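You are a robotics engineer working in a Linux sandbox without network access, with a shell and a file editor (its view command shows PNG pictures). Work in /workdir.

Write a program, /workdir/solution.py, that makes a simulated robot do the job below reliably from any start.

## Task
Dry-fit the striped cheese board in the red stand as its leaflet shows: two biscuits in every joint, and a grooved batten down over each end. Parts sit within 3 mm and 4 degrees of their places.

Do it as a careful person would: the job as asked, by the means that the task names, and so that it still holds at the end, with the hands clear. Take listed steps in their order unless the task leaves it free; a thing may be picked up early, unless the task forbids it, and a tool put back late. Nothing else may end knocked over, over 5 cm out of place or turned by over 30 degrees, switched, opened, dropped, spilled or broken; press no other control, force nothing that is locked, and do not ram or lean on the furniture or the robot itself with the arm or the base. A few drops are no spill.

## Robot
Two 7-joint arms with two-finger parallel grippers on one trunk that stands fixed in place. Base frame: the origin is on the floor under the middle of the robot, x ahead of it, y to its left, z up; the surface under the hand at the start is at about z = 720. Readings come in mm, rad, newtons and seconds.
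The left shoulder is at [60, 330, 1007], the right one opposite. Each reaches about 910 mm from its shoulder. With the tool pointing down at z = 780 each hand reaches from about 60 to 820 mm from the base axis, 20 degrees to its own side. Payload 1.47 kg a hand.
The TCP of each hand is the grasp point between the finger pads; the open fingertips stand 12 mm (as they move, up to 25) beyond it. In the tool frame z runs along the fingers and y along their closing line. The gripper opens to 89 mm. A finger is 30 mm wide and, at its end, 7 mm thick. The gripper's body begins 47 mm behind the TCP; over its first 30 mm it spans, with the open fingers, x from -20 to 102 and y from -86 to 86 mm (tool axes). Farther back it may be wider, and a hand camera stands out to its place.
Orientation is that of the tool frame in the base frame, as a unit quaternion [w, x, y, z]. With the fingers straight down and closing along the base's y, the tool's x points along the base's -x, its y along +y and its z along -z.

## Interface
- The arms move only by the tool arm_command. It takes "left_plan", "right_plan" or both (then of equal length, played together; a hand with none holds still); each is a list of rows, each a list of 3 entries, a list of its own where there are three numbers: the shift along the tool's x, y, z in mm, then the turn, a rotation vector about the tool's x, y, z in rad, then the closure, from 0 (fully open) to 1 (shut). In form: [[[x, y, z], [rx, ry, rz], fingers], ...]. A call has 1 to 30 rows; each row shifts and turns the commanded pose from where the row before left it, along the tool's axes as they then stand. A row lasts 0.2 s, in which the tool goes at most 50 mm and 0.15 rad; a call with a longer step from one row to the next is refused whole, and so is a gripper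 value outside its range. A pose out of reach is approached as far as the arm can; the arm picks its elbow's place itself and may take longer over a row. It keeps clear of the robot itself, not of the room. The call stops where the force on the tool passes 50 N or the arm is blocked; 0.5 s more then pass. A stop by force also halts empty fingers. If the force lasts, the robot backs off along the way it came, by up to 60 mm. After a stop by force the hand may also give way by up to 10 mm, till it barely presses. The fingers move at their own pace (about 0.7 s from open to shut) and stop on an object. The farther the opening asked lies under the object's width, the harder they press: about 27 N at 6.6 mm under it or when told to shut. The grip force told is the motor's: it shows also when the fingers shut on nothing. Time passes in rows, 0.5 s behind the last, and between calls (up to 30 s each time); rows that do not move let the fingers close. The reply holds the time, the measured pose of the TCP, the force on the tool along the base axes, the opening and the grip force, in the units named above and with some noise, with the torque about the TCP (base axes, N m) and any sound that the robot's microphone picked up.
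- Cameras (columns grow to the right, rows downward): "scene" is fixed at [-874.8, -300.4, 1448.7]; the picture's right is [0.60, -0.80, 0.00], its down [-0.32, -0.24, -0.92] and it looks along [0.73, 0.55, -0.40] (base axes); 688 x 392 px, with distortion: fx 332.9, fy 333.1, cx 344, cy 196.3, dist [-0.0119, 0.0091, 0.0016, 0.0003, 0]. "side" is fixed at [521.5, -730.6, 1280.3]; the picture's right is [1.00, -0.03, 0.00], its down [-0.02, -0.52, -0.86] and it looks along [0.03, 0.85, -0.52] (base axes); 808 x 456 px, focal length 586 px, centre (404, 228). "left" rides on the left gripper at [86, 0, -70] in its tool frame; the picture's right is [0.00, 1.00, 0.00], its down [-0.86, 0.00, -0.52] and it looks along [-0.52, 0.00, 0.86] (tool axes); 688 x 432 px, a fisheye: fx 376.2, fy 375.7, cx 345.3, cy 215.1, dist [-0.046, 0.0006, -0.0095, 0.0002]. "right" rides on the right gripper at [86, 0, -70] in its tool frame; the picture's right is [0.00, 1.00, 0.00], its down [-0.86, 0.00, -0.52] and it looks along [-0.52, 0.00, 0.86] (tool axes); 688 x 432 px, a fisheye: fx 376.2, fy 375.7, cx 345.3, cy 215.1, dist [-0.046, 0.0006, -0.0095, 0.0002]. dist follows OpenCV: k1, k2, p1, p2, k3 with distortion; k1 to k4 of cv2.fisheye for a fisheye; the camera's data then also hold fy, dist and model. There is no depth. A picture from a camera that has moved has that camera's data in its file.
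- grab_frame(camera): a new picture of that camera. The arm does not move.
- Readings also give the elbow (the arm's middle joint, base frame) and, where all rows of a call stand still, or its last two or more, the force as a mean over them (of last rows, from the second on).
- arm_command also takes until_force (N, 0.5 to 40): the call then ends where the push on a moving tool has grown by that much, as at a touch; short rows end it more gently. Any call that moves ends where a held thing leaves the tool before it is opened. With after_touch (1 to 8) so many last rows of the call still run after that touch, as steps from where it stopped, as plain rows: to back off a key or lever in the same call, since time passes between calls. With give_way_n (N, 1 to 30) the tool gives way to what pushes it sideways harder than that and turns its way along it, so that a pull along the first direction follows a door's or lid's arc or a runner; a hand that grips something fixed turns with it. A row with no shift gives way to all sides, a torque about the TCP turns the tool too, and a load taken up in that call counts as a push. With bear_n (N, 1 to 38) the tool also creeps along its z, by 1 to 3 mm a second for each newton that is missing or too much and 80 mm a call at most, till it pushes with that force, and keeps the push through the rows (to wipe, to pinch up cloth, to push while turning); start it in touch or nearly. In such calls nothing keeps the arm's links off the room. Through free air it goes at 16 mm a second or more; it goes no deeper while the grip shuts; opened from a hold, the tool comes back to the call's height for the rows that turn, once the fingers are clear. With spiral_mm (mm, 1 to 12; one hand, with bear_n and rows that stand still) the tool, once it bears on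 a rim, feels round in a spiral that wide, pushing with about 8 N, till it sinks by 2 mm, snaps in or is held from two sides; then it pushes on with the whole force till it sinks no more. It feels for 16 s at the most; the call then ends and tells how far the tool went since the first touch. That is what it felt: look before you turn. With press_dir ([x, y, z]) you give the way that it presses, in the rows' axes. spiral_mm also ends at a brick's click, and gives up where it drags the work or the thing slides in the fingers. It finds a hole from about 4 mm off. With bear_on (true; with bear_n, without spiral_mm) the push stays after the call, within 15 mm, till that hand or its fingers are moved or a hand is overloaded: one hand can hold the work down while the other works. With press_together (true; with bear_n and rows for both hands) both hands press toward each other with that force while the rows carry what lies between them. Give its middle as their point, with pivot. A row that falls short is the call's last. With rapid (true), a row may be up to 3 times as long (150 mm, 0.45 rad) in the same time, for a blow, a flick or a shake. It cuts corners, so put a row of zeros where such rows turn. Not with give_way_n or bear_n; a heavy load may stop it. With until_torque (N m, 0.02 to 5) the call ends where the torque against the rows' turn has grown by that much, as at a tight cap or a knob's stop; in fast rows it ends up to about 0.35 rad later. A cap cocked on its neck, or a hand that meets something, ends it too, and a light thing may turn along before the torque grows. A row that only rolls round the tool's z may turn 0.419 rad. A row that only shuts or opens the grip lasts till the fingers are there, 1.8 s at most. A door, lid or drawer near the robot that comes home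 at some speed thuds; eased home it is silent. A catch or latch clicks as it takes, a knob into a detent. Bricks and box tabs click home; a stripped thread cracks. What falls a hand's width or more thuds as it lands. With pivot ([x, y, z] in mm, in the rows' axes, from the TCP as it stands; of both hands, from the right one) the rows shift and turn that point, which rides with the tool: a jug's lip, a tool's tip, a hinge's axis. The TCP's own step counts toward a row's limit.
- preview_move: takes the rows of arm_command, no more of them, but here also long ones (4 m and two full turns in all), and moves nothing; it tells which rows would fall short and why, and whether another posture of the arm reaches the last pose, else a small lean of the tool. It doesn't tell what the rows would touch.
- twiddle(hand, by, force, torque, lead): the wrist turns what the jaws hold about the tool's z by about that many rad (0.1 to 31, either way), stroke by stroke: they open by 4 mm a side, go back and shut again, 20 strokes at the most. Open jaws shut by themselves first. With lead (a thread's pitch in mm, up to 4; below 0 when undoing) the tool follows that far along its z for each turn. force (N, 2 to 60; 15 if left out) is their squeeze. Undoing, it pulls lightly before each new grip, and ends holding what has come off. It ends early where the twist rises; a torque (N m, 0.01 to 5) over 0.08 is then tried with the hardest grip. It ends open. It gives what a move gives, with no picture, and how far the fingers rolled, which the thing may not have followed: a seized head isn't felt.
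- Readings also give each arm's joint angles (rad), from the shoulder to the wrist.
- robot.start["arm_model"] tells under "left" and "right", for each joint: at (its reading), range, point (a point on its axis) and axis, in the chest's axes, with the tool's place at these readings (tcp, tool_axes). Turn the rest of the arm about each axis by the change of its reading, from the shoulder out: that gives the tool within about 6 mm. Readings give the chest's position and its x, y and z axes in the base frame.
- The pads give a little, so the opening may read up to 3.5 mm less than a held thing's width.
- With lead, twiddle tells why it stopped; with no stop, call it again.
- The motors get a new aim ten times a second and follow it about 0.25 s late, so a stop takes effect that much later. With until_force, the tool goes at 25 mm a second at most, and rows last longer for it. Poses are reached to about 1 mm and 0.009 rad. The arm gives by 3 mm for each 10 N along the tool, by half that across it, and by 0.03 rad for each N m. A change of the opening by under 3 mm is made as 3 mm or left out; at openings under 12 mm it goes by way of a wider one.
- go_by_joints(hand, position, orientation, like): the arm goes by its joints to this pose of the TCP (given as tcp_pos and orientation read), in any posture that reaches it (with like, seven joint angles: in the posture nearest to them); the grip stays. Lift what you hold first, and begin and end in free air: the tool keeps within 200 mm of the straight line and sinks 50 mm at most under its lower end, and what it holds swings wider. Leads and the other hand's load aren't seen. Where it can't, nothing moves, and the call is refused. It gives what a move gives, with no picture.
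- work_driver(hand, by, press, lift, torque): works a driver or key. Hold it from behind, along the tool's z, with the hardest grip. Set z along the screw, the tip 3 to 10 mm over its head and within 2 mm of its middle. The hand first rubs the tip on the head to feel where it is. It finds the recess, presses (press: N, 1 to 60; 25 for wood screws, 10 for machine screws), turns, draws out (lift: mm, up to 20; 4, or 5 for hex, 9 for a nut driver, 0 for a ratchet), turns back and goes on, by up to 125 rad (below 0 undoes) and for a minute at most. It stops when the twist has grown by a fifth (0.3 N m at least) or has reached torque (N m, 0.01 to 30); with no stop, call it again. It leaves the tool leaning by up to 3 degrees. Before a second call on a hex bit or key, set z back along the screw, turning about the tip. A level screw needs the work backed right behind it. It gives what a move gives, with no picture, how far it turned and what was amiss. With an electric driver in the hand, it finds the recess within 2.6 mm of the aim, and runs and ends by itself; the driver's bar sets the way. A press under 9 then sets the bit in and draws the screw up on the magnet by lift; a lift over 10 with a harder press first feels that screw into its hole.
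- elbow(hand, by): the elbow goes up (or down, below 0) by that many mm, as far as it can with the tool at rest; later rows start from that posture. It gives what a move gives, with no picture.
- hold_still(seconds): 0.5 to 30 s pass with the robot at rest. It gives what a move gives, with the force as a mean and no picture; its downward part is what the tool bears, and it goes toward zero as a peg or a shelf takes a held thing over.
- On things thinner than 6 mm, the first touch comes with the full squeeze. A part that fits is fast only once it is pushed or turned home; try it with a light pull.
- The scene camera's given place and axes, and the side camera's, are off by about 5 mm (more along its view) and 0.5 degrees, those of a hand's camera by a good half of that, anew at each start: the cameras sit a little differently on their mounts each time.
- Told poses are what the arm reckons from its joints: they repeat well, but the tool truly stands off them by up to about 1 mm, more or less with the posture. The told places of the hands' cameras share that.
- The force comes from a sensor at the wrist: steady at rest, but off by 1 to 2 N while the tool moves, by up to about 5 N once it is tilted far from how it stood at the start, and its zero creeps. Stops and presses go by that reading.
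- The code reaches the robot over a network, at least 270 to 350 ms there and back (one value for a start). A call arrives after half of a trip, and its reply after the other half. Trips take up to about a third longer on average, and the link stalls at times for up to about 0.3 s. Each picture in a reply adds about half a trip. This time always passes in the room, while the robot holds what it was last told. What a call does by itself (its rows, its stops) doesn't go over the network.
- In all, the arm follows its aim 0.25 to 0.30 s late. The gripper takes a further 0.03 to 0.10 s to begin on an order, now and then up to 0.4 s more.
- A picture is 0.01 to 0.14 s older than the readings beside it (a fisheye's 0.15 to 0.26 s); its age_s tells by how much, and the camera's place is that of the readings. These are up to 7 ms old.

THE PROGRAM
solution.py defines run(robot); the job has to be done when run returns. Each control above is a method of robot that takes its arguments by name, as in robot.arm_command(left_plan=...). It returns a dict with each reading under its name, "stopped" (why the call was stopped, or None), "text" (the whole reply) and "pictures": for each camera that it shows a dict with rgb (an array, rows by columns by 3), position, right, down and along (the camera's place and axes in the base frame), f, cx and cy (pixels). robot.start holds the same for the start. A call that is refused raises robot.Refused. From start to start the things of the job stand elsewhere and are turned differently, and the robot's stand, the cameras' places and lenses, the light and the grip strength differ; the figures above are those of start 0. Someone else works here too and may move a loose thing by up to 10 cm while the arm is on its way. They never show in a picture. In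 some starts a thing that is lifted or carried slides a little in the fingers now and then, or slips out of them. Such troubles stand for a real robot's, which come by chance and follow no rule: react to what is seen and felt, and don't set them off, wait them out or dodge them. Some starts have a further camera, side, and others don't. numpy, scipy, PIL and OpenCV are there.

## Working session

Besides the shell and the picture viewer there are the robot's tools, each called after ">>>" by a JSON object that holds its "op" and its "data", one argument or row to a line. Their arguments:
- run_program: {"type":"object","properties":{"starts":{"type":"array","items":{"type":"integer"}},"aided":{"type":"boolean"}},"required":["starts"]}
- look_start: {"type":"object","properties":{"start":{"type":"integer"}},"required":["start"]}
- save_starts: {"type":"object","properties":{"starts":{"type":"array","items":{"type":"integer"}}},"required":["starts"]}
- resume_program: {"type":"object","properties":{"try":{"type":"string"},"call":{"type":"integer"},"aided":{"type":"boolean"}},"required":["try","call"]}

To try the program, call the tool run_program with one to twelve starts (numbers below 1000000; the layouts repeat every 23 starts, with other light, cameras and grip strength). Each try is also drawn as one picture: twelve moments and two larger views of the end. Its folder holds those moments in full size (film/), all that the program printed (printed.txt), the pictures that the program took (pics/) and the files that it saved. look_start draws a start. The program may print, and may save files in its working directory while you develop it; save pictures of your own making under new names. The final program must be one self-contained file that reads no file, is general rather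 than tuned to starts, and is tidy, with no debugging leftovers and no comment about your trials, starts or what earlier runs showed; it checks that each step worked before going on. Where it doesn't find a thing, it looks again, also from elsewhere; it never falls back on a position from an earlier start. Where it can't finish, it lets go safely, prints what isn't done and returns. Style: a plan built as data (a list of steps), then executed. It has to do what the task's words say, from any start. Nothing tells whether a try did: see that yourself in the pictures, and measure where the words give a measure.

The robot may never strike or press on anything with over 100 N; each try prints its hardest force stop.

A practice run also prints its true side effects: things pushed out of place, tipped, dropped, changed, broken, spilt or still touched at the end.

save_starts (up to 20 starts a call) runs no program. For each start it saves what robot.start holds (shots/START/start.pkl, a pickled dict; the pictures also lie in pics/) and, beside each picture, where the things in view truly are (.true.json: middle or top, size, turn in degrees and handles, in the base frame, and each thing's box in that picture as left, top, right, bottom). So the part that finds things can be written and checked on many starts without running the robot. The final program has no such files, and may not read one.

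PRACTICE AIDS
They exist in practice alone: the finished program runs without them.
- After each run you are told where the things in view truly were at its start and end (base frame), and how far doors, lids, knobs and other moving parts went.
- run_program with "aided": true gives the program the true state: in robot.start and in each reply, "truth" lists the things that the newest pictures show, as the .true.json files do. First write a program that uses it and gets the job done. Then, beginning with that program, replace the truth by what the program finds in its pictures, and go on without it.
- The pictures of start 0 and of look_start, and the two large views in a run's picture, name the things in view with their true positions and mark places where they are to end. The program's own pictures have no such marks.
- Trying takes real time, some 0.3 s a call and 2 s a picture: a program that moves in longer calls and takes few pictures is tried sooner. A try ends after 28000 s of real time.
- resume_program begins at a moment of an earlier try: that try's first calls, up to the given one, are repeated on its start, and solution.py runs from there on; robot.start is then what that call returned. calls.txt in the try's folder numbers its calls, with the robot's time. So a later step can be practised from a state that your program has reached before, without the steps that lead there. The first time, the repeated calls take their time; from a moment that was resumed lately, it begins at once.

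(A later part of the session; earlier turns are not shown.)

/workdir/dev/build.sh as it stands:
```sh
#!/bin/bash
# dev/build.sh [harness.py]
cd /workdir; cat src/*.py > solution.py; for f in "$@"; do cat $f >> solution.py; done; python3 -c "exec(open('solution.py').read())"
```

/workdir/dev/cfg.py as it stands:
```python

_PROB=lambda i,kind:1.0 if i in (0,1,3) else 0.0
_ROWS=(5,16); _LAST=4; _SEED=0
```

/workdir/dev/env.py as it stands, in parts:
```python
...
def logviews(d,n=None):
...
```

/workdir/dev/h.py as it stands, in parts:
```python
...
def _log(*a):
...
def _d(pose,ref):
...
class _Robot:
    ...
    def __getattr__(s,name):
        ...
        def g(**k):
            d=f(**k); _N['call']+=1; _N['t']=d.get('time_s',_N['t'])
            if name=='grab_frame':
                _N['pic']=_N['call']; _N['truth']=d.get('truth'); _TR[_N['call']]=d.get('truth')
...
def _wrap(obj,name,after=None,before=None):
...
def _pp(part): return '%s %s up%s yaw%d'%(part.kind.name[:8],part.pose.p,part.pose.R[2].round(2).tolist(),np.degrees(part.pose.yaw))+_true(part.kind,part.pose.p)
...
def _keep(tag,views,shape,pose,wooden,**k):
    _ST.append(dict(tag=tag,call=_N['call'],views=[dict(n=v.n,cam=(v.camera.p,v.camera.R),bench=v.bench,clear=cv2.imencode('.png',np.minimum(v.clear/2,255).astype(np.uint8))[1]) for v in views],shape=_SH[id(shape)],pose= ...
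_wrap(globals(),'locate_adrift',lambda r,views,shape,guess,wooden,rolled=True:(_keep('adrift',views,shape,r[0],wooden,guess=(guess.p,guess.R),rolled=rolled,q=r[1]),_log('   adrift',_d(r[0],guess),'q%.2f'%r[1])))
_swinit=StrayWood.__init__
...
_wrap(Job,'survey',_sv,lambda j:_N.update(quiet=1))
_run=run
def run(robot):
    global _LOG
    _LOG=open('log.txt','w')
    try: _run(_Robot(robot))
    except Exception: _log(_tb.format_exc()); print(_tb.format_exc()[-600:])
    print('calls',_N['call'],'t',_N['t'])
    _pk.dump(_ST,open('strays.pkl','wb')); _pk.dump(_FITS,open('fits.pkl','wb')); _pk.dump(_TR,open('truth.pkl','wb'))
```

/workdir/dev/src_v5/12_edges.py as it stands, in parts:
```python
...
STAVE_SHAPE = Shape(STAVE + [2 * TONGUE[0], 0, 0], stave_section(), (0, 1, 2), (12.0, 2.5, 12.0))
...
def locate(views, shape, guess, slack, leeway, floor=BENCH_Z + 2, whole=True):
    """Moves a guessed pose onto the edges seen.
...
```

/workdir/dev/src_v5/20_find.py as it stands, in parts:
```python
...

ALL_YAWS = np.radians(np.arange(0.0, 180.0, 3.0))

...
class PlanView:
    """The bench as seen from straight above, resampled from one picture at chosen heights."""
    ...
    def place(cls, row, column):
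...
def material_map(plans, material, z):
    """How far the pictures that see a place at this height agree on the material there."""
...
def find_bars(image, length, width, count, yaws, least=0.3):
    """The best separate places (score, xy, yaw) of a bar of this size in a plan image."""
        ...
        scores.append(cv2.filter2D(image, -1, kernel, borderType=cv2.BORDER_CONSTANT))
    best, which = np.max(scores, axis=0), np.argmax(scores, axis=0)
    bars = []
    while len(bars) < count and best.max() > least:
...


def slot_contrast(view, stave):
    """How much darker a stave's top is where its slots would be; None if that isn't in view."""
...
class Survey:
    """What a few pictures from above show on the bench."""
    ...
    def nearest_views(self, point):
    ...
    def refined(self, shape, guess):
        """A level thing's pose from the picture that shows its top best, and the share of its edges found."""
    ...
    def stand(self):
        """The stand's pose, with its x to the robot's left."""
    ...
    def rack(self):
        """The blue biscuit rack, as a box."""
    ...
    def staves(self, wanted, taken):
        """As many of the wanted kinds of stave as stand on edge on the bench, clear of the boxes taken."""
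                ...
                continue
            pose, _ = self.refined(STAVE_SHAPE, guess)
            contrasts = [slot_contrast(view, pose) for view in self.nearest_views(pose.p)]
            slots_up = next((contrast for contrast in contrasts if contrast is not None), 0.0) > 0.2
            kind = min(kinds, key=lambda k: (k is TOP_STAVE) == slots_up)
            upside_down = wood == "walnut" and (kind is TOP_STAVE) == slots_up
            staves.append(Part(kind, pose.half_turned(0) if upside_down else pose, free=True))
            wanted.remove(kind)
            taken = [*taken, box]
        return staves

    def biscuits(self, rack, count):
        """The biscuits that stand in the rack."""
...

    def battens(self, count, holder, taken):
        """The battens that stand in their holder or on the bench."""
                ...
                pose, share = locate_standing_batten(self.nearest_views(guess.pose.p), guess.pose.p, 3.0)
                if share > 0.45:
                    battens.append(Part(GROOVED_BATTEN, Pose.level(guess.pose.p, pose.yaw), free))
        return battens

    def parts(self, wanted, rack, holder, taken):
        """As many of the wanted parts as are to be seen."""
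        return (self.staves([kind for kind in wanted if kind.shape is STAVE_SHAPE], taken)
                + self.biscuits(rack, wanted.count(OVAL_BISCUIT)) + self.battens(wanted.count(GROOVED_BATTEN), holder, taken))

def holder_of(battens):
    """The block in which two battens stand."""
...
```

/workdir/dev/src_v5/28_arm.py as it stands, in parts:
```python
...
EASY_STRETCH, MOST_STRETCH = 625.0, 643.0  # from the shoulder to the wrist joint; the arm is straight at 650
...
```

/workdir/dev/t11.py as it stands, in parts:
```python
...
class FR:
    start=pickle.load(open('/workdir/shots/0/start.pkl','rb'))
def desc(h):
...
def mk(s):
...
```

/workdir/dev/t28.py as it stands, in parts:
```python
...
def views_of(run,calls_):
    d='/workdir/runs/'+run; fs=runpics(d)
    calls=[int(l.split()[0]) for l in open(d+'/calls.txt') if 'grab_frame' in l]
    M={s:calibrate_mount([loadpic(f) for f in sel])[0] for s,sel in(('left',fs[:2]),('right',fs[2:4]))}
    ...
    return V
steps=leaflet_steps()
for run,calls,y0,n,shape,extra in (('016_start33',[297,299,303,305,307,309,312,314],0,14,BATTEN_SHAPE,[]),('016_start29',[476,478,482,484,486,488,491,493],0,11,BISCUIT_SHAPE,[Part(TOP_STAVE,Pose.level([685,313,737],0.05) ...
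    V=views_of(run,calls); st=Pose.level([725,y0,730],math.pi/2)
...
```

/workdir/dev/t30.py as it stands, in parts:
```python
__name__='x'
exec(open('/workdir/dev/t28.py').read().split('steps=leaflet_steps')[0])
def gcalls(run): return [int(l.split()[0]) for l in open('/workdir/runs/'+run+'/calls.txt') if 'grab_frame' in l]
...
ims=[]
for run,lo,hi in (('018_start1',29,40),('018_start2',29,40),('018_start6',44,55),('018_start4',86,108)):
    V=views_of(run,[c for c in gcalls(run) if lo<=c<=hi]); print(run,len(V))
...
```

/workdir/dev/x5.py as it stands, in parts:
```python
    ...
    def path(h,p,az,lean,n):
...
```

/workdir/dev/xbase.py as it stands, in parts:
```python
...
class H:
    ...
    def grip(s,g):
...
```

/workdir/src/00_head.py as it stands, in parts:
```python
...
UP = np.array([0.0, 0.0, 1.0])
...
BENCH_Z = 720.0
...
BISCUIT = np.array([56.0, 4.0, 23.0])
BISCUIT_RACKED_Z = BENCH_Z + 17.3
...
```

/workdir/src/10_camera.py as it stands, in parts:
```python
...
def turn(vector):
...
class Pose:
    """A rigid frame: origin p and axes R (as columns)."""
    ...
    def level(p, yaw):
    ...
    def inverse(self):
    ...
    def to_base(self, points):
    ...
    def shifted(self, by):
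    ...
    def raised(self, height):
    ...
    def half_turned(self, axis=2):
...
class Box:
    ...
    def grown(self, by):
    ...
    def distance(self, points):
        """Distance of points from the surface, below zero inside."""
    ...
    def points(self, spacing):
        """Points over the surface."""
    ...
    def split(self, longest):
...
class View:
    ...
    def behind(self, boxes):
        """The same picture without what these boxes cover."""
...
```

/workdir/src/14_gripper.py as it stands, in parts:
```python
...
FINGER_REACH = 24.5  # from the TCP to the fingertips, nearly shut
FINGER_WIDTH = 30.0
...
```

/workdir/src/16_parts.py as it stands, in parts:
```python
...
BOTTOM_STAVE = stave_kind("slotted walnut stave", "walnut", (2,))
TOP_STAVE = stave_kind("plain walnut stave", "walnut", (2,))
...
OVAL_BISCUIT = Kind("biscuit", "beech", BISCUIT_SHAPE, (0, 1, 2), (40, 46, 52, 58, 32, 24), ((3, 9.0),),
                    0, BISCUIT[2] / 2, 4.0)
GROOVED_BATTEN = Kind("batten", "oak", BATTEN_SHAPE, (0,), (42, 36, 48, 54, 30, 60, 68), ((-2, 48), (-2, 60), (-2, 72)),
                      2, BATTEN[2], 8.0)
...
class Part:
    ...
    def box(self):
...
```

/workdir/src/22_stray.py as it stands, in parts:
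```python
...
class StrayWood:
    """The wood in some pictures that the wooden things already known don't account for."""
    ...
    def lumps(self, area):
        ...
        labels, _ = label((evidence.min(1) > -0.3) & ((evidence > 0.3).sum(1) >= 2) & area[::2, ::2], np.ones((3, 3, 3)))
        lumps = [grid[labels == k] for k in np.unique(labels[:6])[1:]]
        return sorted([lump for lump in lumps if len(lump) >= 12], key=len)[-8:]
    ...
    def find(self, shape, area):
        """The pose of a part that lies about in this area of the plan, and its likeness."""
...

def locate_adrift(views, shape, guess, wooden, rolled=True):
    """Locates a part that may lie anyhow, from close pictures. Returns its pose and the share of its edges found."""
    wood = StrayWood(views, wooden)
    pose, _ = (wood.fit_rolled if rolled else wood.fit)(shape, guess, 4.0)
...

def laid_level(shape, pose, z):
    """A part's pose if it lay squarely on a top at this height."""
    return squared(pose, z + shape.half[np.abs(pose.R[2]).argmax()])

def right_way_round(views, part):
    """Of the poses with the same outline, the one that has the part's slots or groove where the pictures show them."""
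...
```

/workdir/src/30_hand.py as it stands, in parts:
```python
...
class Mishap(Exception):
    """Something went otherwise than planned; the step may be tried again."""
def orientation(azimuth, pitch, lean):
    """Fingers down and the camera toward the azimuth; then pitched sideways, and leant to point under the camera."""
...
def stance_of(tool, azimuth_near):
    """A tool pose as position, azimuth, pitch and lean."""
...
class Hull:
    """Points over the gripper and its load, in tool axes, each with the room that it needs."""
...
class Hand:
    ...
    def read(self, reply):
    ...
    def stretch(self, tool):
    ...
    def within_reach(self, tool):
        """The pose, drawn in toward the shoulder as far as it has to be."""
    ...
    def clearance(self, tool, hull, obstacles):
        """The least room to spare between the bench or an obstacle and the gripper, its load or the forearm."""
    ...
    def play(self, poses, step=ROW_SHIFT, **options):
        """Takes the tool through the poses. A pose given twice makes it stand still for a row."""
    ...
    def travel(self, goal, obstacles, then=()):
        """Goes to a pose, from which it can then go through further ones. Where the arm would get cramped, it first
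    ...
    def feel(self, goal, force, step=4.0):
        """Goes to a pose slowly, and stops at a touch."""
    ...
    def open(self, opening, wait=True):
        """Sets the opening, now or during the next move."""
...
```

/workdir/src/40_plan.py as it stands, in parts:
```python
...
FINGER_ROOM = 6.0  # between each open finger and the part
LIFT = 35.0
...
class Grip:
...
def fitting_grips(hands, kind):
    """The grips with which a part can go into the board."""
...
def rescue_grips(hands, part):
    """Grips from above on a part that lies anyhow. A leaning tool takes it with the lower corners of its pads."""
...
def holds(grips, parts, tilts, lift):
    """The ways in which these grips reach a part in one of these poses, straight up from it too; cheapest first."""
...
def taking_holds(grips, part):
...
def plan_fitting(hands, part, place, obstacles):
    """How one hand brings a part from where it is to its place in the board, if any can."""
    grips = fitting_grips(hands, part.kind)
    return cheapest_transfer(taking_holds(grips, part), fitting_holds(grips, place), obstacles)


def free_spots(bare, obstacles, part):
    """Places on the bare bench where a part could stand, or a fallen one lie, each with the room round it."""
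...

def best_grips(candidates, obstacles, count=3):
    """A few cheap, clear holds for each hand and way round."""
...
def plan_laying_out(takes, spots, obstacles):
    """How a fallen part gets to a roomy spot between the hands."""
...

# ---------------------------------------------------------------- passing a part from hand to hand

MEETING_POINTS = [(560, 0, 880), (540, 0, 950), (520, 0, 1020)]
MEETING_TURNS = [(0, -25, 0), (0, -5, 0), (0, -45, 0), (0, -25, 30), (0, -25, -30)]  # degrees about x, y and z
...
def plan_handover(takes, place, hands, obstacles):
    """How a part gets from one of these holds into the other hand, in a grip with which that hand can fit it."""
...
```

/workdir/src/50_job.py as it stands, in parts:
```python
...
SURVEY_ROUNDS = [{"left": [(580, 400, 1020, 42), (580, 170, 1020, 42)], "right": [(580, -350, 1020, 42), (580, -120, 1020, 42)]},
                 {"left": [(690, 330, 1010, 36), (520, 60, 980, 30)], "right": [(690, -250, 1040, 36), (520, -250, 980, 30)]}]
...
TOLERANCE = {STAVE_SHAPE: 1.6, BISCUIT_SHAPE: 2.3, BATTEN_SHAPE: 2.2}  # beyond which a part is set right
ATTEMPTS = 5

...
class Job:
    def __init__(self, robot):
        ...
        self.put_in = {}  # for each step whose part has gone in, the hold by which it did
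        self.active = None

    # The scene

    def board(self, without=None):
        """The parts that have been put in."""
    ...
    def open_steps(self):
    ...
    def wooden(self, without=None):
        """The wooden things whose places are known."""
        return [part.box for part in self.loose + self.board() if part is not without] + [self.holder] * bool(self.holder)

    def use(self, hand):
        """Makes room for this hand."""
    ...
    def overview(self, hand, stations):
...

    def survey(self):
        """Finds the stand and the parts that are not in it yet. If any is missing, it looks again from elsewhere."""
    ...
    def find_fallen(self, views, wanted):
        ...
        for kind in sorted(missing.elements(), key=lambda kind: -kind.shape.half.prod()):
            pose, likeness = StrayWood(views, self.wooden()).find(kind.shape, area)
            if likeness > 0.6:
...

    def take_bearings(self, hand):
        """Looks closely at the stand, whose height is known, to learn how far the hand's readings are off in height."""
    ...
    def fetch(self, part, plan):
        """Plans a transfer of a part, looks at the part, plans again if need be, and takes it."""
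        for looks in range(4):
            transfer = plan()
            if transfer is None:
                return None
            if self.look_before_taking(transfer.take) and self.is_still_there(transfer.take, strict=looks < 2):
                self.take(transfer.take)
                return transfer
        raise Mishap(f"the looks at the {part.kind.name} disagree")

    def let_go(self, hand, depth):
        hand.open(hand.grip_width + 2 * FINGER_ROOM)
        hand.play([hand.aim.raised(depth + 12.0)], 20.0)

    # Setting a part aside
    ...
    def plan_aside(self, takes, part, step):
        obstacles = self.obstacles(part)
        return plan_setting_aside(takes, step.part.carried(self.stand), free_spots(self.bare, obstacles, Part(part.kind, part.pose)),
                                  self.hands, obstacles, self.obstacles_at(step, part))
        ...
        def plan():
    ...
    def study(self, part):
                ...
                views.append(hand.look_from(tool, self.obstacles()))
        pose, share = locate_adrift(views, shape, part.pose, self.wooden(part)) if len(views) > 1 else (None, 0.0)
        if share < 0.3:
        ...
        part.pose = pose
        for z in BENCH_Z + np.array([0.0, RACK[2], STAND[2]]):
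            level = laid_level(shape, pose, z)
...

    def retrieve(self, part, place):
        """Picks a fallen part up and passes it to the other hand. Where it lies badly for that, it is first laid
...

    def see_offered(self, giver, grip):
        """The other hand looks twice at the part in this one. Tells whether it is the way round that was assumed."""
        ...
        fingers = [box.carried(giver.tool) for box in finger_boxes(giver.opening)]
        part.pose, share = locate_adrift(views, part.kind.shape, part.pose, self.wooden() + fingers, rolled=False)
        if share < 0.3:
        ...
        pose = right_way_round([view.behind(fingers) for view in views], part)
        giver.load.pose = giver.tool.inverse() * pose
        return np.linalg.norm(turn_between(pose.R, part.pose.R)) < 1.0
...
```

View /workdir/pics/a.png

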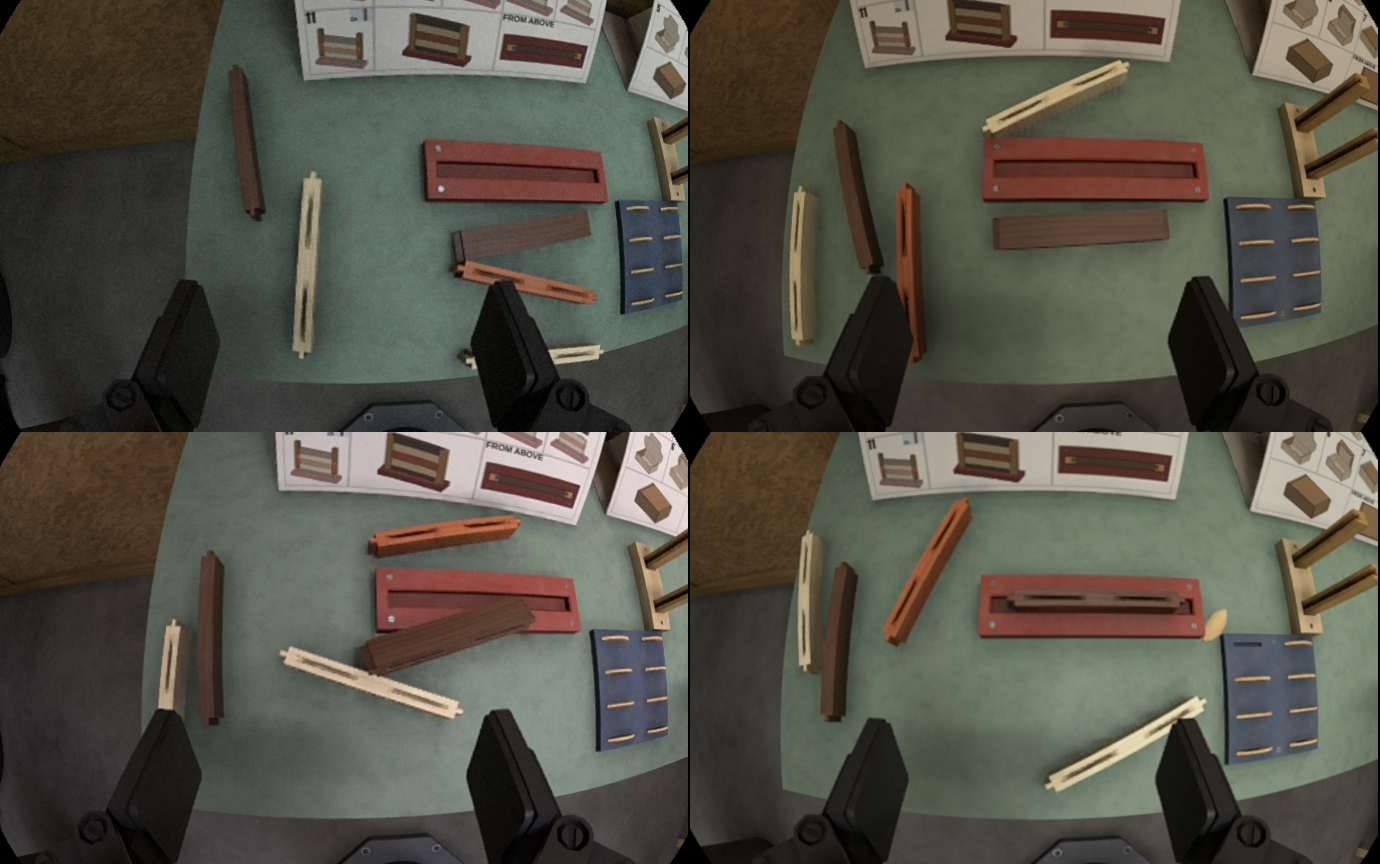

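```bash
cd /workdir && python3 - <<'EOF'
def sub(f,a,b,n=1):
    s=open(f).read(); assert s.count(a)>=1,(f,a); open(f,'w').write(s.replace(a,b) if n==0 else s.replace(a,b,n))
def between(f,a,b,new):
    s=open(f).read(); i=s.index(a); k=s.index(b,i) if b else len(s); open(f,'w').write(s[:i]+new+s[k:])
F='src/20_find.py'; J='src/50_job.py'; P='src/40_plan.py'; S='src/22_stray.py'
sub(F,'''ALL_YAWS = ''','''WITHIN_REACH = PLACEHOLDER
ALL_YAWS = ''')
sub(F,'WITHIN_REACH = PLACEHOLDER','FARTHEST_X = 865.0  # that a hand can get a part from; the leaflet with its drawings stands beyond')
sub(F,'''    best, which = np.max(scores, axis=0), np.argmax(scores, axis=0)
''','''    best, which = np.max(scores, axis=0) * (PlanView.X < FARTHEST_X)[:, None], np.argmax(scores, axis=0)
''')
sub(F,'''            pose, _ = self.refined(STAVE_SHAPE, guess)
            contrasts = [slot_contrast(view, pose) for view in self.nearest_views(pose.p)]
            slots_up = next((contrast for contrast in contrasts if contrast is not None), 0.0) > 0.2
            kind = min(kinds, key=lambda k: (k is TOP_STAVE) == slots_up)
            upside_down = wood == "walnut" and (kind is TOP_STAVE) == slots_up
            staves.append(Part(kind, pose.half_turned(0) if upside_down else pose, free=True))
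            wanted.remove(kind)
            taken = [*taken, box]
''','''            pose, share = self.refined(STAVE_SHAPE, guess)
            contrasts = [slot_contrast(view, pose) for view in self.nearest_views(pose.p)]
            slots_up = next((contrast for contrast in contrasts if contrast is not None), 0.0) > 0.2
            kind = min(kinds, key=lambda k: (k is TOP_STAVE) == slots_up)
            upside_down = wood == "walnut" and (kind is TOP_STAVE) == slots_up
            if share > 0.6:
                staves.append(Part(kind, pose, True, upside_down))
                wanted.remove(kind)
                taken = [*taken, box]
''')
between(F,'    def biscuits(self','    def battens(self','''    def biscuits(self, rack, count, taken):
        """The biscuits that stand in the rack."""
        grid = PlanView.grid(BISCUIT_RACKED_Z)
        inside = np.all([rack.grown([-3, -3, 9]).distance(grid) < 0, *[box.distance(grid) > 8 for box in taken]], axis=0)
        image = (material_map(self.plans, "beech", BISCUIT_RACKED_Z + 4) * inside).astype(np.float32)
        yaws = rack.pose.yaw + np.array([0.0, math.pi / 2])
        return [Part(OVAL_BISCUIT, Pose.level([*xy, BISCUIT_RACKED_Z], yaw))
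                for _, xy, yaw in find_bars(image, BISCUIT[0] - 4, BISCUIT[1] + 1, count, yaws, least=0.25)]

''')
sub(F,'if share > 0.45:\n                    battens','if share > 0.3:\n                    battens')
sub(F,'''                + self.biscuits(rack, wanted.count(OVAL_BISCUIT)) + self.battens(wanted.count(GROOVED_BATTEN), holder, taken))''','''                + self.biscuits(rack, wanted.count(OVAL_BISCUIT), taken)
                + self.battens(wanted.count(GROOVED_BATTEN), holder, taken))''')

between(S,'''

def locate_adrift''','''

def laid_level''','''
    def sharpened(self, shape, pose):
        """A rough pose moved onto the edges in the pictures."""
        return locate(self.views, shape, pose, np.zeros(6), [2, 2, 2, 0.1, 0.1, 0.1], 0.0)[0]
''')
sub(S,'labels[:6]','labels[:9]')

between(J,'    def survey(self):','    def take_bearings','''    def missing(self):
        """The kinds of the parts that are neither fitted nor known on the bench, largest first."""
        kinds = Counter(step.part.kind for step in self.open_steps()) - Counter(part.kind for part in self.loose)
        return sorted(kinds.elements(), key=lambda kind: -kind.shape.half.prod())

    def survey(self):
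        """Finds the stand and the parts that are not in it yet. If any is missing, it looks again from elsewhere, and
        then for parts that have fallen."""
        views, found = [], []
        for stations in SURVEY_ROUNDS:
            for hand in sorted(self.hands, key=lambda hand: hand is not self.active):
                views += self.overview(hand, stations[hand.side])
            survey = Survey(views)
            self.bare |= survey.bare
            self.stand, self.rack = self.stand or survey.stand(), self.rack or survey.rack()
            if self.stand and self.rack:
                self.loose = found
                found += [part for part in survey.parts(self.missing(), self.rack, self.holder, self.wooden())
                          if sum(part.box.distance(point) < 5.0 for point in self.doubts) < 2]
                if not self.missing():
                    break
        if not (self.stand and self.rack):
            raise Mishap("the stand or the biscuit rack is not to be seen")
        self.holder = self.holder or holder_of([part for part in self.loose if part.kind is GROOVED_BATTEN])
        for kind in self.missing():
            pose, likeness = StrayWood(views, self.wooden()).find(kind.shape, self.bench_area())
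            if likeness > LIKE_ENOUGH:
                self.loose.append(Part(kind, pose, free=True, fallen=True))
        for part in self.loose:
            self.bare |= (part.free and not part.fallen) & (part.box.distance(PlanView.grid(part.pose.p[2])) < 30)

    def bench_area(self):
        """Where on the plan a part may lie."""
        area = cv2.morphologyEx(self.bare.astype(np.uint8), cv2.MORPH_CLOSE, np.ones((41, 41), np.uint8)) > 0
        fixtures = np.any([box.distance(PlanView.grid(box.pose.p[2])) < 30 for box in self.fixtures()], axis=0)
        return (area | fixtures) & (PlanView.X < FARTHEST_X)[:, None]

''')
sub(J,'''        return [part.box for part in self.loose + self.board() if part is not without] + [self.holder] * bool(self.holder)
''','''        return [part.box for part in self.loose + self.board() if part is not without]
''')
sub(J,'''StrayWood(views, self.wooden()).find(kind.shape''','''self.stray_wood(views).find(kind.shape''')
sub(J,'''    def use(self, hand):''','''    def stray_wood(self, views, without=None, covers=()):
        return StrayWood(views, [*self.wooden(without), *covers] + [self.holder] * bool(self.holder))

    def use(self, hand):''')
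sub(J,'''        self.active = None

''','''        self.doubts = []  # the places at which a part that seemed to stand upright could not be taken
        self.active = None

''')
sub(J,'''        for looks in range(4):
            transfer = plan()
            if transfer is None:
                return None
            if self.look_before_taking(transfer.take) and self.is_still_there(transfer.take, strict=looks < 2):
                self.take(transfer.take)
                return transfer
        raise Mishap(f"the looks at the {part.kind.name} disagree")
''','''        try:
            for looks in range(4):
                transfer = plan()
                if transfer is None:
                    return None
                if self.look_before_taking(transfer.take) and self.is_still_there(transfer.take, strict=looks < 2):
                    self.take(transfer.take)
                    return transfer
            raise Mishap(f"the looks at the {part.kind.name} disagree")
        except Mishap:
            self.doubts += [part.pose.p] * (part in self.loose)
            raise
''')
between(J,'''        pose, share = locate_adrift(views, shape, part.pose, self.wooden(part))''','''        for z in BENCH_Z''','''        wood = self.stray_wood(views, part)
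        pose, likeness = wood.find(shape, self.bench_area()) if len(views) > 1 else (None, 0.0)
        if likeness < LIKE_ENOUGH:
            raise Mishap(f"the fallen {part.kind.name} is not to be seen clearly")
        part.pose = pose = wood.sharpened(shape, pose)
''')
between(J,'''    def retrieve(self''','''    def see_offered''','''    def drag(self, hold, shift):
        """Sets the fingertips on a part and slides it along."""
        hand, part = hold.grip.hand, hold.part
        self.use(hand)
        hand.open(0.0, wait=False)
        hand.travel(hold.tool(LIFT), self.obstacles(), [hold.tool(), hold.tool().shifted(shift)])
        if hand.feel(hold.tool(-8.0), 3.0):
            start = hand.aim.raised(-DRAG_PRESS)
            hand.play([start])
            hand.feel(start.shifted(shift), 15.0, 8.0)
            part.pose = part.pose.shifted((hand.tool.p - start.p) * [1, 1, 0])
        hand.play([hand.within_reach(hand.aim.raised(LIFT))], 12.0)

    def retrieve(self, part, place):
        """Picks a fallen part up and passes it to the other hand. Where it lies badly for that, it is first laid
        between the hands or slid into the open. Returns the hold by which it can be fitted."""
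        for _ in range(5):
            self.study(part)
            obstacles = self.obstacles(part)
            takes = best_grips(taking_holds(rescue_grips(self.hands, part), part), obstacles, 8)
            if handover := plan_handover(takes, place, self.hands, self.obstacles()):
                self.pick_up(handover.take)
                return self.pass_on(handover.take.grip.hand, place)
            room = Room(self.bare, obstacles)
            if transfer := plan_laying_out(takes, room.spots(part), obstacles):
                self.pick_up(transfer.take)
                part = self.set_down(transfer.put)
            elif slide := plan_drag(self.hands, part, room, obstacles):
                self.drag(*slide)
            else:
                break
        raise Mishap(f"no hand can pick the fallen {part.kind.name} up")

''')
between(J,'''        part.pose, share = locate_adrift(views, part.kind.shape''','''        giver.load.pose =''','''        wood = self.stray_wood(views, covers=fingers)
        part.pose = wood.sharpened(part.kind.shape, wood.fit(part.kind.shape, part.pose, 4.0)[0])
        if wood.likeness(part.kind.shape, part.pose) < LIKE_ENOUGH / 2:
            raise Mishap(f"the {part.kind.name} is not seen in the {giver.side} hand")
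        pose = right_way_round(wood.views, part)
''')
sub(J,'free_spots(self.bare, obstacles, Part(part.kind, part.pose))','Room(self.bare, obstacles).spots(Part(part.kind, part.pose))')
sub(J,'ATTEMPTS = 5','LIKE_ENOUGH = 0.6\nDRAG_PRESS = 1.5  # mm by which the arm is made to give, for about 5 N\nATTEMPTS = 8')

between(P,'def free_spots','def best_grips','''class Room:
    """How far each place on the bare bench is from anything else."""

    def __init__(self, bare, obstacles):
        free = bare & ~np.any([box.distance(PlanView.grid(box.pose.p[2])) < 0 for box in obstacles], axis=0)
        self.map = distance_transform_edt(free) * PlanView.PITCH

    def round(self, outlines):
        """The least room round each outline of points."""
        return map_coordinates(self.map, ((outlines[..., :2] - PlanView.place(0, 0)) / PlanView.PITCH).T, order=0).min(0)

    def spots(self, part):
        """Places where a part could stand, or a fallen one lie, each with the room round it."""
        rest = laid_level(part.kind.shape, Pose(R=part.pose.R if part.fallen else None), BENCH_Z)
        outline = part.kind.shape.box(rest).points(20.0)
        nudges = np.array(list(itertools.product(range(0, 40, 10), range(0, 50, 10), [0])))
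        for yaw, *corner in itertools.product(np.radians(range(0, 360, 30)), range(500, 680, 40), range(-300, 450, 50), [0]):
            rooms = self.round((corner + nudges)[:, None] + outline @ turn(UP * yaw).T)
            if rooms.max() > 16.0:
                yield Part(part.kind, Pose.level(corner + nudges[rooms.argmax()], yaw) * rest, True, part.fallen), rooms.max()


''')
sub(P,'''

# ---------------------------------------------------------------- passing''','''

def plan_drag(hands, part, room, obstacles):
    """How shut fingers slide a fallen part straight to where it has more room: their hold and the shift."""
    half = part.kind.shape.half
    spine = part.pose.to_base(np.outer(np.linspace(-0.9, 0.9, 7), half * (half > 50)))
    gaps = [min(box.distance(spine).min(), np.median(half)) - 1.5 for box in obstacles]
    shifts = []
    for yaw in 2 * ALL_YAWS[::2]:
        for shift in np.outer(np.arange(6.0, 200.0, 6.0), [math.cos(yaw), math.sin(yaw), 0]):
            if any(box.distance(spine + shift).min() < gap for box, gap in zip(obstacles, gaps)) or part.pose.p[0] + shift[0] < 530:
                break
            far = np.linalg.norm(part.pose.p + shift - MEETING_POINTS[0])
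            shifts.append((far / 8.0 + np.linalg.norm(shift) / 10.0 - min(room.round((spine + shift)[None])[0], 60.0), shift))
    top = part.pose.p + UP * np.min(half / (np.abs(part.pose.R[2]) + 1e-9))
    grips = []
    for azimuth, lean in itertools.product(2 * ALL_YAWS[::5], np.radians([20, 35, 50])):
        tool = Pose(top, orientation(azimuth, 0, lean)) * Pose([FINGER_WIDTH / 2, 0, -FINGER_REACH])
        grips += [Grip(hand, part.pose.inverse() * tool, -2 * FINGER_ROOM, 0.0, lean) for hand in hands]
    presses, hull = best_grips(holds(grips, [part], (0,), LIFT), obstacles, 2), Hull(0.0)
    for _, shift in sorted((s for s in shifts if np.linalg.norm(s[1]) > 20), key=lambda s: s[0])[:150]:
        for press in sorted(presses, key=lambda press: press.cost + press.grip.cost):
            hand, tools = press.grip.hand, [press.tool().shifted(shift * share) for share in np.linspace(1, 0, 10)]
            if all(hand.stretch(tool) <= MOST_STRETCH and hand.clearance(tool, hull, obstacles) >= 0 for tool in tools):
                return press, shift
    return None


# ---------------------------------------------------------------- passing''')
sub(P,'''    grips = fitting_grips(hands, part.kind)
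    return cheapest''','''    grips = fitting_grips(hands, part.kind)
    return cheapest''')
h=open('dev/h.py').read()
i=h.index("_wrap(globals(),'locate_adrift'"); k=h.index('\n',i)
h=h[:i]+"_wrap(StrayWood,'sharpened',lambda r,s,shape,guess:(_keep('sharp',s.raw,shape,r,s.wooden,guess=(guess.p,guess.R)),_log('   sharpened',_d(r,guess),'like %.2f'%s.likeness(shape,r))))\n_wrap(Job,'drag',lambda r,j,hold,shift:_log('  DRAGGED',shift,_pp(hold.part)))"+h[k:]
open('dev/h.py','w').write(h)
EOF
cat > dev/t31.py <<'EOF'
__name__='x'
exec(open('/workdir/dev/t11.py').read())
def st(t):
    s=stance_of(t,0); return '%s az%d pi%d le%d'%(s[:3].round(),*np.degrees(s[3:]).round())
j=mk(4); j.loose=[p for p in j.loose if p.kind is not BOTTOM_STAVE and np.linalg.norm(p.pose.p[:2]-[681,-96])>10]; j.put_in[j.steps[0]]=None
part=Part(OVAL_BISCUIT,Pose([707,-53.7,722],turn([0,0,np.radians(137)])@turn([np.pi/2,0,0])),True,True)
t=time.time(); r=plan_drag(j.hands,part,Room(j.bare,j.obstacles()),j.obstacles()); print(r and (r[0].grip.hand.side,st(r[0].tool()),r[1]),time.time()-t)
EOF
python3 dev/t31.py; grep -n "upside_down" src/*.py
```

```text
('left', '[712. -57. 752.] az-30 pi0 le20', array([-65.78,  29.29,   0.  ])) 0.4156925678253174
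src/20_find.py:197:            upside_down = wood == "walnut" and (kind is TOP_STAVE) == slots_up
src/20_find.py:199:                staves.append(Part(kind, pose, True, upside_down))
src/22_stray.py:107:    upside_down = part.kind.wood == "walnut" and (part.kind is TOP_STAVE) == (max(contrasts) > 0.2)
src/22_stray.py:108:    return part.pose.half_turned(0) if upside_down else part.pose
```

```bash
cd /workdir && python3 - <<'EOF'
s=open('dev/h.py').read()
s=s.replace("    print('calls'","    print('calls'").replace("_run=run\n","_run=run\n_print=print\ndef print(*a,**k):\n    if k: return _print(*a,**k)\n    _print(str(' '.join(map(str,a)))[:110])\n")
open('dev/h.py','w').write(s)
EOF
dev/build.sh dev/h.py dev/inj.py dev/cfg.py && echo ok
```

```text
ok
```

>>> {"op": "run_program", "data": {
  "starts": [1,2,4,6],
  "aided": true
}}

```text
start 1: the program ran to its end; ended at 26 s after 11 calls; force stops 0; side effects: none; picture: runs/019_start1/film.png
truly, at the start (base frame, mm): tongued walnut stave middle [799.0, 2.0, 737.0], turned 96.0 degrees; tongued maple stave middle [618.0, 210.0, 737.0], turned 177.0 degrees; tongued cherry stave middle [594.0, -41.0, 737.0], turned -108.0 degrees; tongued maple stave middle [505.0, -53.0, 737.0], turned -95.0 degrees; tongued walnut stave middle [764.0, 288.0, 737.0], turned 12.0 degrees; oval beech biscuit middle [549.0, -246.0, 737.0], turned -90.0 degrees; oval beech biscuit middle [593.0, -246.0, 737.0], turned -90.0 degrees; oval beech biscuit middle [637.0, -246.0, 737.0], turned -90.0 degrees; oval beech biscuit middle [681.0, -246.0, 737.0], turned -90.0 degrees; oval beech biscuit middle [549.0, -334.0, 737.0], turned -90.0 degrees; oval beech biscuit middle [593.0, -334.0, 737.0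], turned -90.0 degrees; oval beech biscuit middle [637.0, -334.0, 737.0], turned -90.0 degrees; oval beech biscuit middle [681.0, -334.0, 737.0], turned -90.0 degrees; grooved oak batten middle [730.0, -360.0, 811.0], turned -90.0 degrees; grooved oak batten middle [800.0, -360.0, 811.0], turned -90.0 degrees; brown mailer left inner wall middle [625.0, -654.0, 721.0], turned to 0.0 degrees (shut 90.0, open 0.0)
truly, at the end (base frame, mm): tongued walnut stave middle [799.0, 2.0, 737.0], turned 96.0 degrees; tongued maple stave middle [618.0, 210.0, 737.0], turned 177.0 degrees; tongued cherry stave middle [594.0, -41.0, 737.0], turned -108.0 degrees; tongued maple stave middle [505.0, -53.0, 737.0], turned -95.0 degrees; tongued walnut stave middle [764.0, 288.0, 737.0], turned 12.0 degrees; oval beech biscuit middle [549.0, -246.0, 737.0], turned -90.0 degrees; oval beech biscuit middle [593.0, -246.0, 737.0], turned -90.0 degrees; oval beech biscuit middle [637.0, -246.0, 737.0], turned -90.0 degrees; oval beech biscuit middle [681.0, -246.0, 737.0], turned -90.0 degrees; oval beech biscuit middle [549.0, -334.0, 737.0], turned -90.0 degrees; oval beech biscuit middle [593.0, -334.0, 737.0], turned -90.0 degrees; oval beech biscuit middle [637.0, -334.0, 737.0], turned -90.0 degrees; oval beech biscuit middle [681.0, -334.0, 737.0], turned -90.0 degrees; grooved oak batten middle [730.0, -360.0, 811.0], turned -90.0 degrees; grooved oak batten middle [800.0, -360.0, 811.0], turned -90.0 degrees
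truly, parts that move: brown mailer left inner wall turns from 90 (shut) to 0 (open) degrees: 0 at the start, 0 to 0 on the way, 0 at the end
)
         ~~~~^^^^^^^^^^^^^^^
  File "solution.py", line 2073, in run
    action()
    ~~~~~~^^
  File "solut
calls 11 t 25.3

start 2: the program ran to its end; ended at 26 s after 11 calls; force stops 0; side effects: none; picture: runs/019_start2/film.png
truly, at the start (base frame, mm): tongued walnut stave middle [573.0, 128.0, 737.0], turned -39.0 degrees; tongued maple stave middle [609.0, 459.0, 737.0], turned 2.0 degrees; tongued cherry stave middle [609.0, 309.0, 737.0], turned -176.0 degrees; tongued maple stave middle [811.0, 144.0, 737.0], turned -62.0 degrees; tongued walnut stave middle [698.0, 386.0, 737.0], turned 19.0 degrees; oval beech biscuit middle [549.0, -96.0, 737.0], turned -90.0 degrees; oval beech biscuit middle [593.0, -96.0, 737.0], turned -90.0 degrees; oval beech biscuit middle [637.0, -96.0, 737.0], turned -90.0 degrees; oval beech biscuit middle [681.0, -96.0, 737.0], turned -90.0 degrees; oval beech biscuit middle [549.0, -184.0, 737.0], turned -90.0 degrees; oval beech biscuit middle [593.0, -184.0, 737.0], turned -90.0 degrees; oval beech biscuit middle [637.0, -184.0, 737.0], turned -90.0 degrees; oval beech biscuit middle [681.0, -184.0, 737.0], turned -90.0 degrees; grooved oak batten middle [730.0, -210.0, 811.0], turned -90.0 degrees; grooved oak batten middle [800.0, -210.0, 811.0], turned -90.0 degrees; brown mailer left inner wall middle [625.0, -504.0, 721.0], turned to 0.0 degrees (shut 90.0, open 0.0)
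truly, at the end (base frame, mm): tongued walnut stave middle [573.0, 128.0, 737.0], turned -39.0 degrees; tongued maple stave middle [609.0, 459.0, 737.0], turned 2.0 degrees; tongued cherry stave middle [609.0, 309.0, 737.0], turned -176.0 degrees; tongued maple stave middle [811.0, 144.0, 737.0], turned -62.0 degrees; tongued walnut stave middle [698.0, 386.0, 737.0], turned 19.0 degrees; oval beech biscuit middle [549.0, -96.0, 737.0], turned -90.0 degrees; oval beech biscuit middle [593.0, -96.0, 737.0], turned -90.0 degrees; oval beech biscuit middle [637.0, -96.0, 737.0], turned -90.0 degrees; oval beech biscuit middle [681.0, -96.0, 737.0], turned -90.0 degrees; oval beech biscuit middle [549.0, -184.0, 737.0], turned -90.0 degrees; oval beech biscuit middle [593.0, -184.0, 737.0], turned -90.0 degrees; oval beech biscuit middle [637.0, -184.0, 737.0], turned -90.0 degrees; oval beech biscuit middle [681.0, -184.0, 737.0], turned -90.0 degrees; grooved oak batten middle [730.0, -210.0, 811.0], turned -90.0 degrees; grooved oak batten middle [800.0, -210.0, 811.0], turned -90.0 degrees
truly, parts that move: brown mailer left inner wall turns from 90 (shut) to 0 (open) degrees: 0 at the start, 0 to 0 on the way, 0 at the end
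)
         ~~~~^^^^^^^^^^^^^^^
  File "solution.py", line 2073, in run
    action()
    ~~~~~~^^
  File "solut
calls 11 t 25.2

start 4: the program ran to its end; ended at 26 s after 11 calls; force stops 0; side effects: none; picture: runs/019_start4/film.png
truly, at the start (base frame, mm): tongued walnut stave middle [576.0, 293.0, 737.0], turned 123.0 degrees; tongued maple stave middle [741.0, 461.0, 737.0], turned 11.0 degrees; tongued cherry stave middle [770.0, 293.0, 737.0], turned -24.0 degrees; tongued maple stave middle [572.0, 70.0, 737.0], turned -64.0 degrees; tongued walnut stave middle [685.0, 407.0, 737.0], turned 0.0 degrees; oval beech biscuit middle [549.0, -96.0, 737.0], turned -90.0 degrees; oval beech biscuit middle [593.0, -96.0, 737.0], turned -90.0 degrees; oval beech biscuit middle [637.0, -96.0, 737.0], turned -90.0 degrees; oval beech biscuit middle [681.0, -96.0, 737.0], turned -90.0 degrees; oval beech biscuit middle [549.0, -184.0, 737.0], turned -90.0 degrees; oval beech biscuit middle [593.0, -184.0, 737.0], turned -90.0 degrees; oval beech biscuit middle [637.0, -184.0, 737.0], turned -90.0 degrees; oval beech biscuit middle [681.0, -184.0, 737.0], turned -90.0 degrees; grooved oak batten middle [730.0, -210.0, 811.0], turned -90.0 degrees; grooved oak batten middle [800.0, -210.0, 811.0], turned -90.0 degrees; brown mailer left inner wall middle [625.0, -504.0, 721.0], turned to 0.0 degrees (shut 90.0, open 0.0)
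truly, at the end (base frame, mm): tongued walnut stave middle [576.0, 293.0, 737.0], turned 123.0 degrees; tongued maple stave middle [741.0, 461.0, 737.0], turned 11.0 degrees; tongued cherry stave middle [770.0, 293.0, 737.0], turned -24.0 degrees; tongued maple stave middle [572.0, 70.0, 737.0], turned -64.0 degrees; tongued walnut stave middle [685.0, 407.0, 737.0], turned 0.0 degrees; oval beech biscuit middle [549.0, -96.0, 737.0], turned -90.0 degrees; oval beech biscuit middle [593.0, -96.0, 737.0], turned -90.0 degrees; oval beech biscuit middle [637.0, -96.0, 737.0], turned -90.0 degrees; oval beech biscuit middle [681.0, -96.0, 737.0], turned -90.0 degrees; oval beech biscuit middle [549.0, -184.0, 737.0], turned -90.0 degrees; oval beech biscuit middle [593.0, -184.0, 737.0], turned -90.0 degrees; oval beech biscuit middle [637.0, -184.0, 737.0], turned -90.0 degrees; oval beech biscuit middle [681.0, -184.0, 737.0], turned -90.0 degrees; grooved oak batten middle [730.0, -210.0, 811.0], turned -90.0 degrees; grooved oak batten middle [800.0, -210.0, 811.0], turned -90.0 degrees
truly, parts that move: brown mailer left inner wall turns from 90 (shut) to 0 (open) degrees: 0 at the start, 0 to 0 on the way, 0 at the end
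)
         ~~~~^^^^^^^^^^^^^^^
  File "solution.py", line 2073, in run
    action()
    ~~~~~~^^
  File "solut
calls 11 t 25.2

start 6: the program ran to its end; ended at 25 s after 11 calls; force stops 0; side effects: none; picture: runs/019_start6/film.png
truly, at the start (base frame, mm): tongued walnut stave middle [706.0, 269.0, 737.0], turned -3.0 degrees; tongued maple stave middle [603.0, 357.0, 737.0], turned -3.0 degrees; tongued cherry stave middle [807.0, 41.0, 737.0], turned 102.0 degrees; tongued maple stave middle [632.0, 137.0, 737.0], turned 71.0 degrees; tongued walnut stave middle [685.0, 313.0, 737.0], turned 3.0 degrees; oval beech biscuit middle [549.0, -196.0, 737.0], turned -90.0 degrees; oval beech biscuit middle [593.0, -196.0, 737.0], turned -90.0 degrees; oval beech biscuit middle [637.0, -196.0, 737.0], turned -90.0 degrees; oval beech biscuit middle [681.0, -196.0, 737.0], turned -90.0 degrees; oval beech biscuit middle [549.0, -284.0, 737.0], turned -90.0 degrees; oval beech biscuit middle [593.0, -284.0, 737.0], turned -90.0 degrees; oval beech biscuit middle [637.0, -284.0, 737.0], turned -90.0 degrees; oval beech biscuit middle [681.0, -284.0, 737.0], turned -90.0 degrees; grooved oak batten middle [730.0, -310.0, 811.0], turned -90.0 degrees; grooved oak batten middle [800.0, -310.0, 811.0], turned -90.0 degrees; brown mailer left inner wall middle [625.0, -604.0, 721.0], turned to 0.0 degrees (shut 90.0, open 0.0)
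truly, at the end (base frame, mm): tongued walnut stave middle [706.0, 269.0, 737.0], turned -3.0 degrees; tongued maple stave middle [603.0, 357.0, 737.0], turned -3.0 degrees; tongued cherry stave middle [807.0, 41.0, 737.0], turned 102.0 degrees; tongued maple stave middle [632.0, 137.0, 737.0], turned 71.0 degrees; tongued walnut stave middle [685.0, 313.0, 737.0], turned 3.0 degrees; oval beech biscuit middle [549.0, -196.0, 737.0], turned -90.0 degrees; oval beech biscuit middle [593.0, -196.0, 737.0], turned -90.0 degrees; oval beech biscuit middle [637.0, -196.0, 737.0], turned -90.0 degrees; oval beech biscuit middle [681.0, -196.0, 737.0], turned -90.0 degrees; oval beech biscuit middle [549.0, -284.0, 737.0], turned -90.0 degrees; oval beech biscuit middle [593.0, -284.0, 737.0], turned -90.0 degrees; oval beech biscuit middle [637.0, -284.0, 737.0], turned -90.0 degrees; oval beech biscuit middle [681.0, -284.0, 737.0], turned -90.0 degrees; grooved oak batten middle [730.0, -310.0, 811.0], turned -90.0 degrees; grooved oak batten middle [800.0, -310.0, 811.0], turned -90.0 degrees
truly, parts that move: brown mailer left inner wall turns from 90 (shut) to 0 (open) degrees: 0 at the start, 0 to 0 on the way, 0 at the end
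)
         ~~~~^^^^^^^^^^^^^^^
  File "solution.py", line 2073, in run
    action()
    ~~~~~~^^
  File "solut
calls 11 t 24.8
```

```bash
cd /workdir && tail -22 runs/019_start1/log.txt | cut -c1-160
```

```text
   3   13.7     travel left [ 580.1  399.7 1020.5] az0 pi0 le42 miss 0.9 q [ 0.1 -0.2 -0.3  2.5  0.2  0.2 -0.3]
   5   16.7     travel left [ 579.8  170.4 1020.6] az0 pi0 le42 miss 1.0 q [-0.3 -0.2  0.5  2.3 -0.5  0.3  0.7]
   8   22.2     travel right [ 579.9 -350.2 1019.8] az0 pi0 le42 miss 0.5 q [-2.4  0.3  2.3  2.4 -0.7  0.2  0.5]
  10   25.3     travel right [ 579.7 -119.9 1020.2] az0 pi0 le42 miss 0.6 q [-2.2  0.1  2.7  2.2 -0.8  0.4  1.1]
  11   25.3 Traceback (most recent call last):
  File "solution.py", line 2174, in run
    try: _run(_Robot(robot))
         ~~~~^^^^^^^^^^^^^^^
  File "solution.py", line 2073, in run
    action()
    ~~~~~~^^
  File "solution.py", line 2113, in g
    if after: after(r,*a,**k)
              ~~~~~^^^^^^^^^^
  File "solution.py", line 2164, in _sv
    _N['quiet']=0; _log('SURVEY stand',j.stand.p,'%.1f'%np.degrees(j.stand.yaw),[(p.kind.name[:3]+'F'*p.fallen,p.pose.p.round().tolist(),round(np.degrees(p.pose
                                                                                                  ~~~^~~~~~~~~
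TypeError: can't multiply sequence by non-int of type 'numpy.bool'
```

```bash
cd /workdir && sed -i "s/'F'\*p.fallen/'F'*int(p.fallen)/" dev/h.py && cat > dev/t32.py <<'EOF'
# offline Job.survey on recorded pictures
__name__='x'
exec(open('/workdir/dev/t28.py').read().split('steps=leaflet_steps')[0])
def gcalls(run): return [int(l.split()[0]) for l in open('/workdir/runs/'+run+'/calls.txt') if 'grab_frame' in l]
class FR: start=pickle.load(open('/workdir/shots/0/start.pkl','rb'))
Q=[]
_r=Survey.refined
def rr(s,shape,g):
    p,q=_r(s,shape,g); Q.append(round(float(q),2)); return p,q
Survey.refined=rr
def survey(j,V):
    it=itertools.cycle([V[i:i+2] for i in range(0,len(V),2)])
    j.overview=lambda hand,st:[v.behind([p.box for p in j.board()]) for v in next(it)]
    Q.clear(); j.survey()
def rep(j): return [(p.kind.name[:3],p.pose.p.round().tolist(),p.pose.R[2].round(2).tolist()) for p in j.loose if p.fallen]
if sys.argv[1]=='first':
    for d in sorted(glob.glob('/workdir/runs/009_*'))[int(sys.argv[2])::2]:
        V=logviews(os.path.basename(d),4)
        for v in V: v.bench=PlanView(v).bench
        j=Job(FR); survey(j,V); print(d[-7:],len(j.loose),Q,rep(j))
else:
  for run,lo,hi,n in (('018_start1',29,40,0),('018_start2',29,40,0),('018_start6',44,55,0),('018_start4',86,108,1),('016_start33',297,314,14),('016_start29',476,493,11)):
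    G=gcalls(run); j=Job(FR); survey(j,views_of(run,G[:4]))
    for s in j.steps[:n]: j.fitted[s]=s.part; j.put_in[s]=None
    t=time.time(); survey(j,views_of(run,[c for c in G if lo<=c<=hi])); print(run,len(j.loose),Q,rep(j),[k.name for k in j.missing()],'%.0fs'%(time.time()-t))
EOF
(python3 dev/t32.py first 0 > /tmp/a.txt 2>&1 & python3 dev/t32.py first 1 > /tmp/b.txt 2>&1; wait); cat /tmp/a.txt /tmp/b.txt | cut -c1-200;  python3 dev/t32.py rec
```

```text
Traceback (most recent call last):
  File "/workdir/dev/t32.py", line 18, in <module>
    V=logviews(os.path.basename(d),4)
  File "<string>", line 27, in logviews
ValueError: too many values to unpack (expected 3)
Traceback (most recent call last):
  File "/workdir/dev/t32.py", line 18, in <module>
    V=logviews(os.path.basename(d),4)
  File "<string>", line 27, in logviews
ValueError: too many values to unpack (expected 3)
018_start1 15 [0.91, 0.95, 1.0, 1.0, 0.58, 0.58] [('slo', [651.0, -45.0, 730.0], [-0.01, 1.0, -0.01])] [] 18s
018_start2 15 [0.83, 1.0, 1.0, 1.0, 0.59, 0.59] [('slo', [656.0, 123.0, 735.0], [-0.03, 0.97, -0.23])] [] 17s
018_start6 15 [0.92, 0.92, 0.97, 0.83, 0.44] [('slo', [683.0, 57.0, 747.0], [0.07, 0.94, 0.33])] [] 20s
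018_start4 14 [0.94, 1.0, 1.0, 1.0] [('bis', [707.0, -54.0, 726.0], [0.04, 0.99, 0.11])] [] 12s
016_start33 1 [] [('bat', [803.0, -110.0, 731.0], [-0.22, -0.97, 0.0])] [] 12s
016_start29 4 [1.0] [('bis', [668.0, -101.0, 724.0], [0.07, 1.0, 0.0])] [] 10s
```

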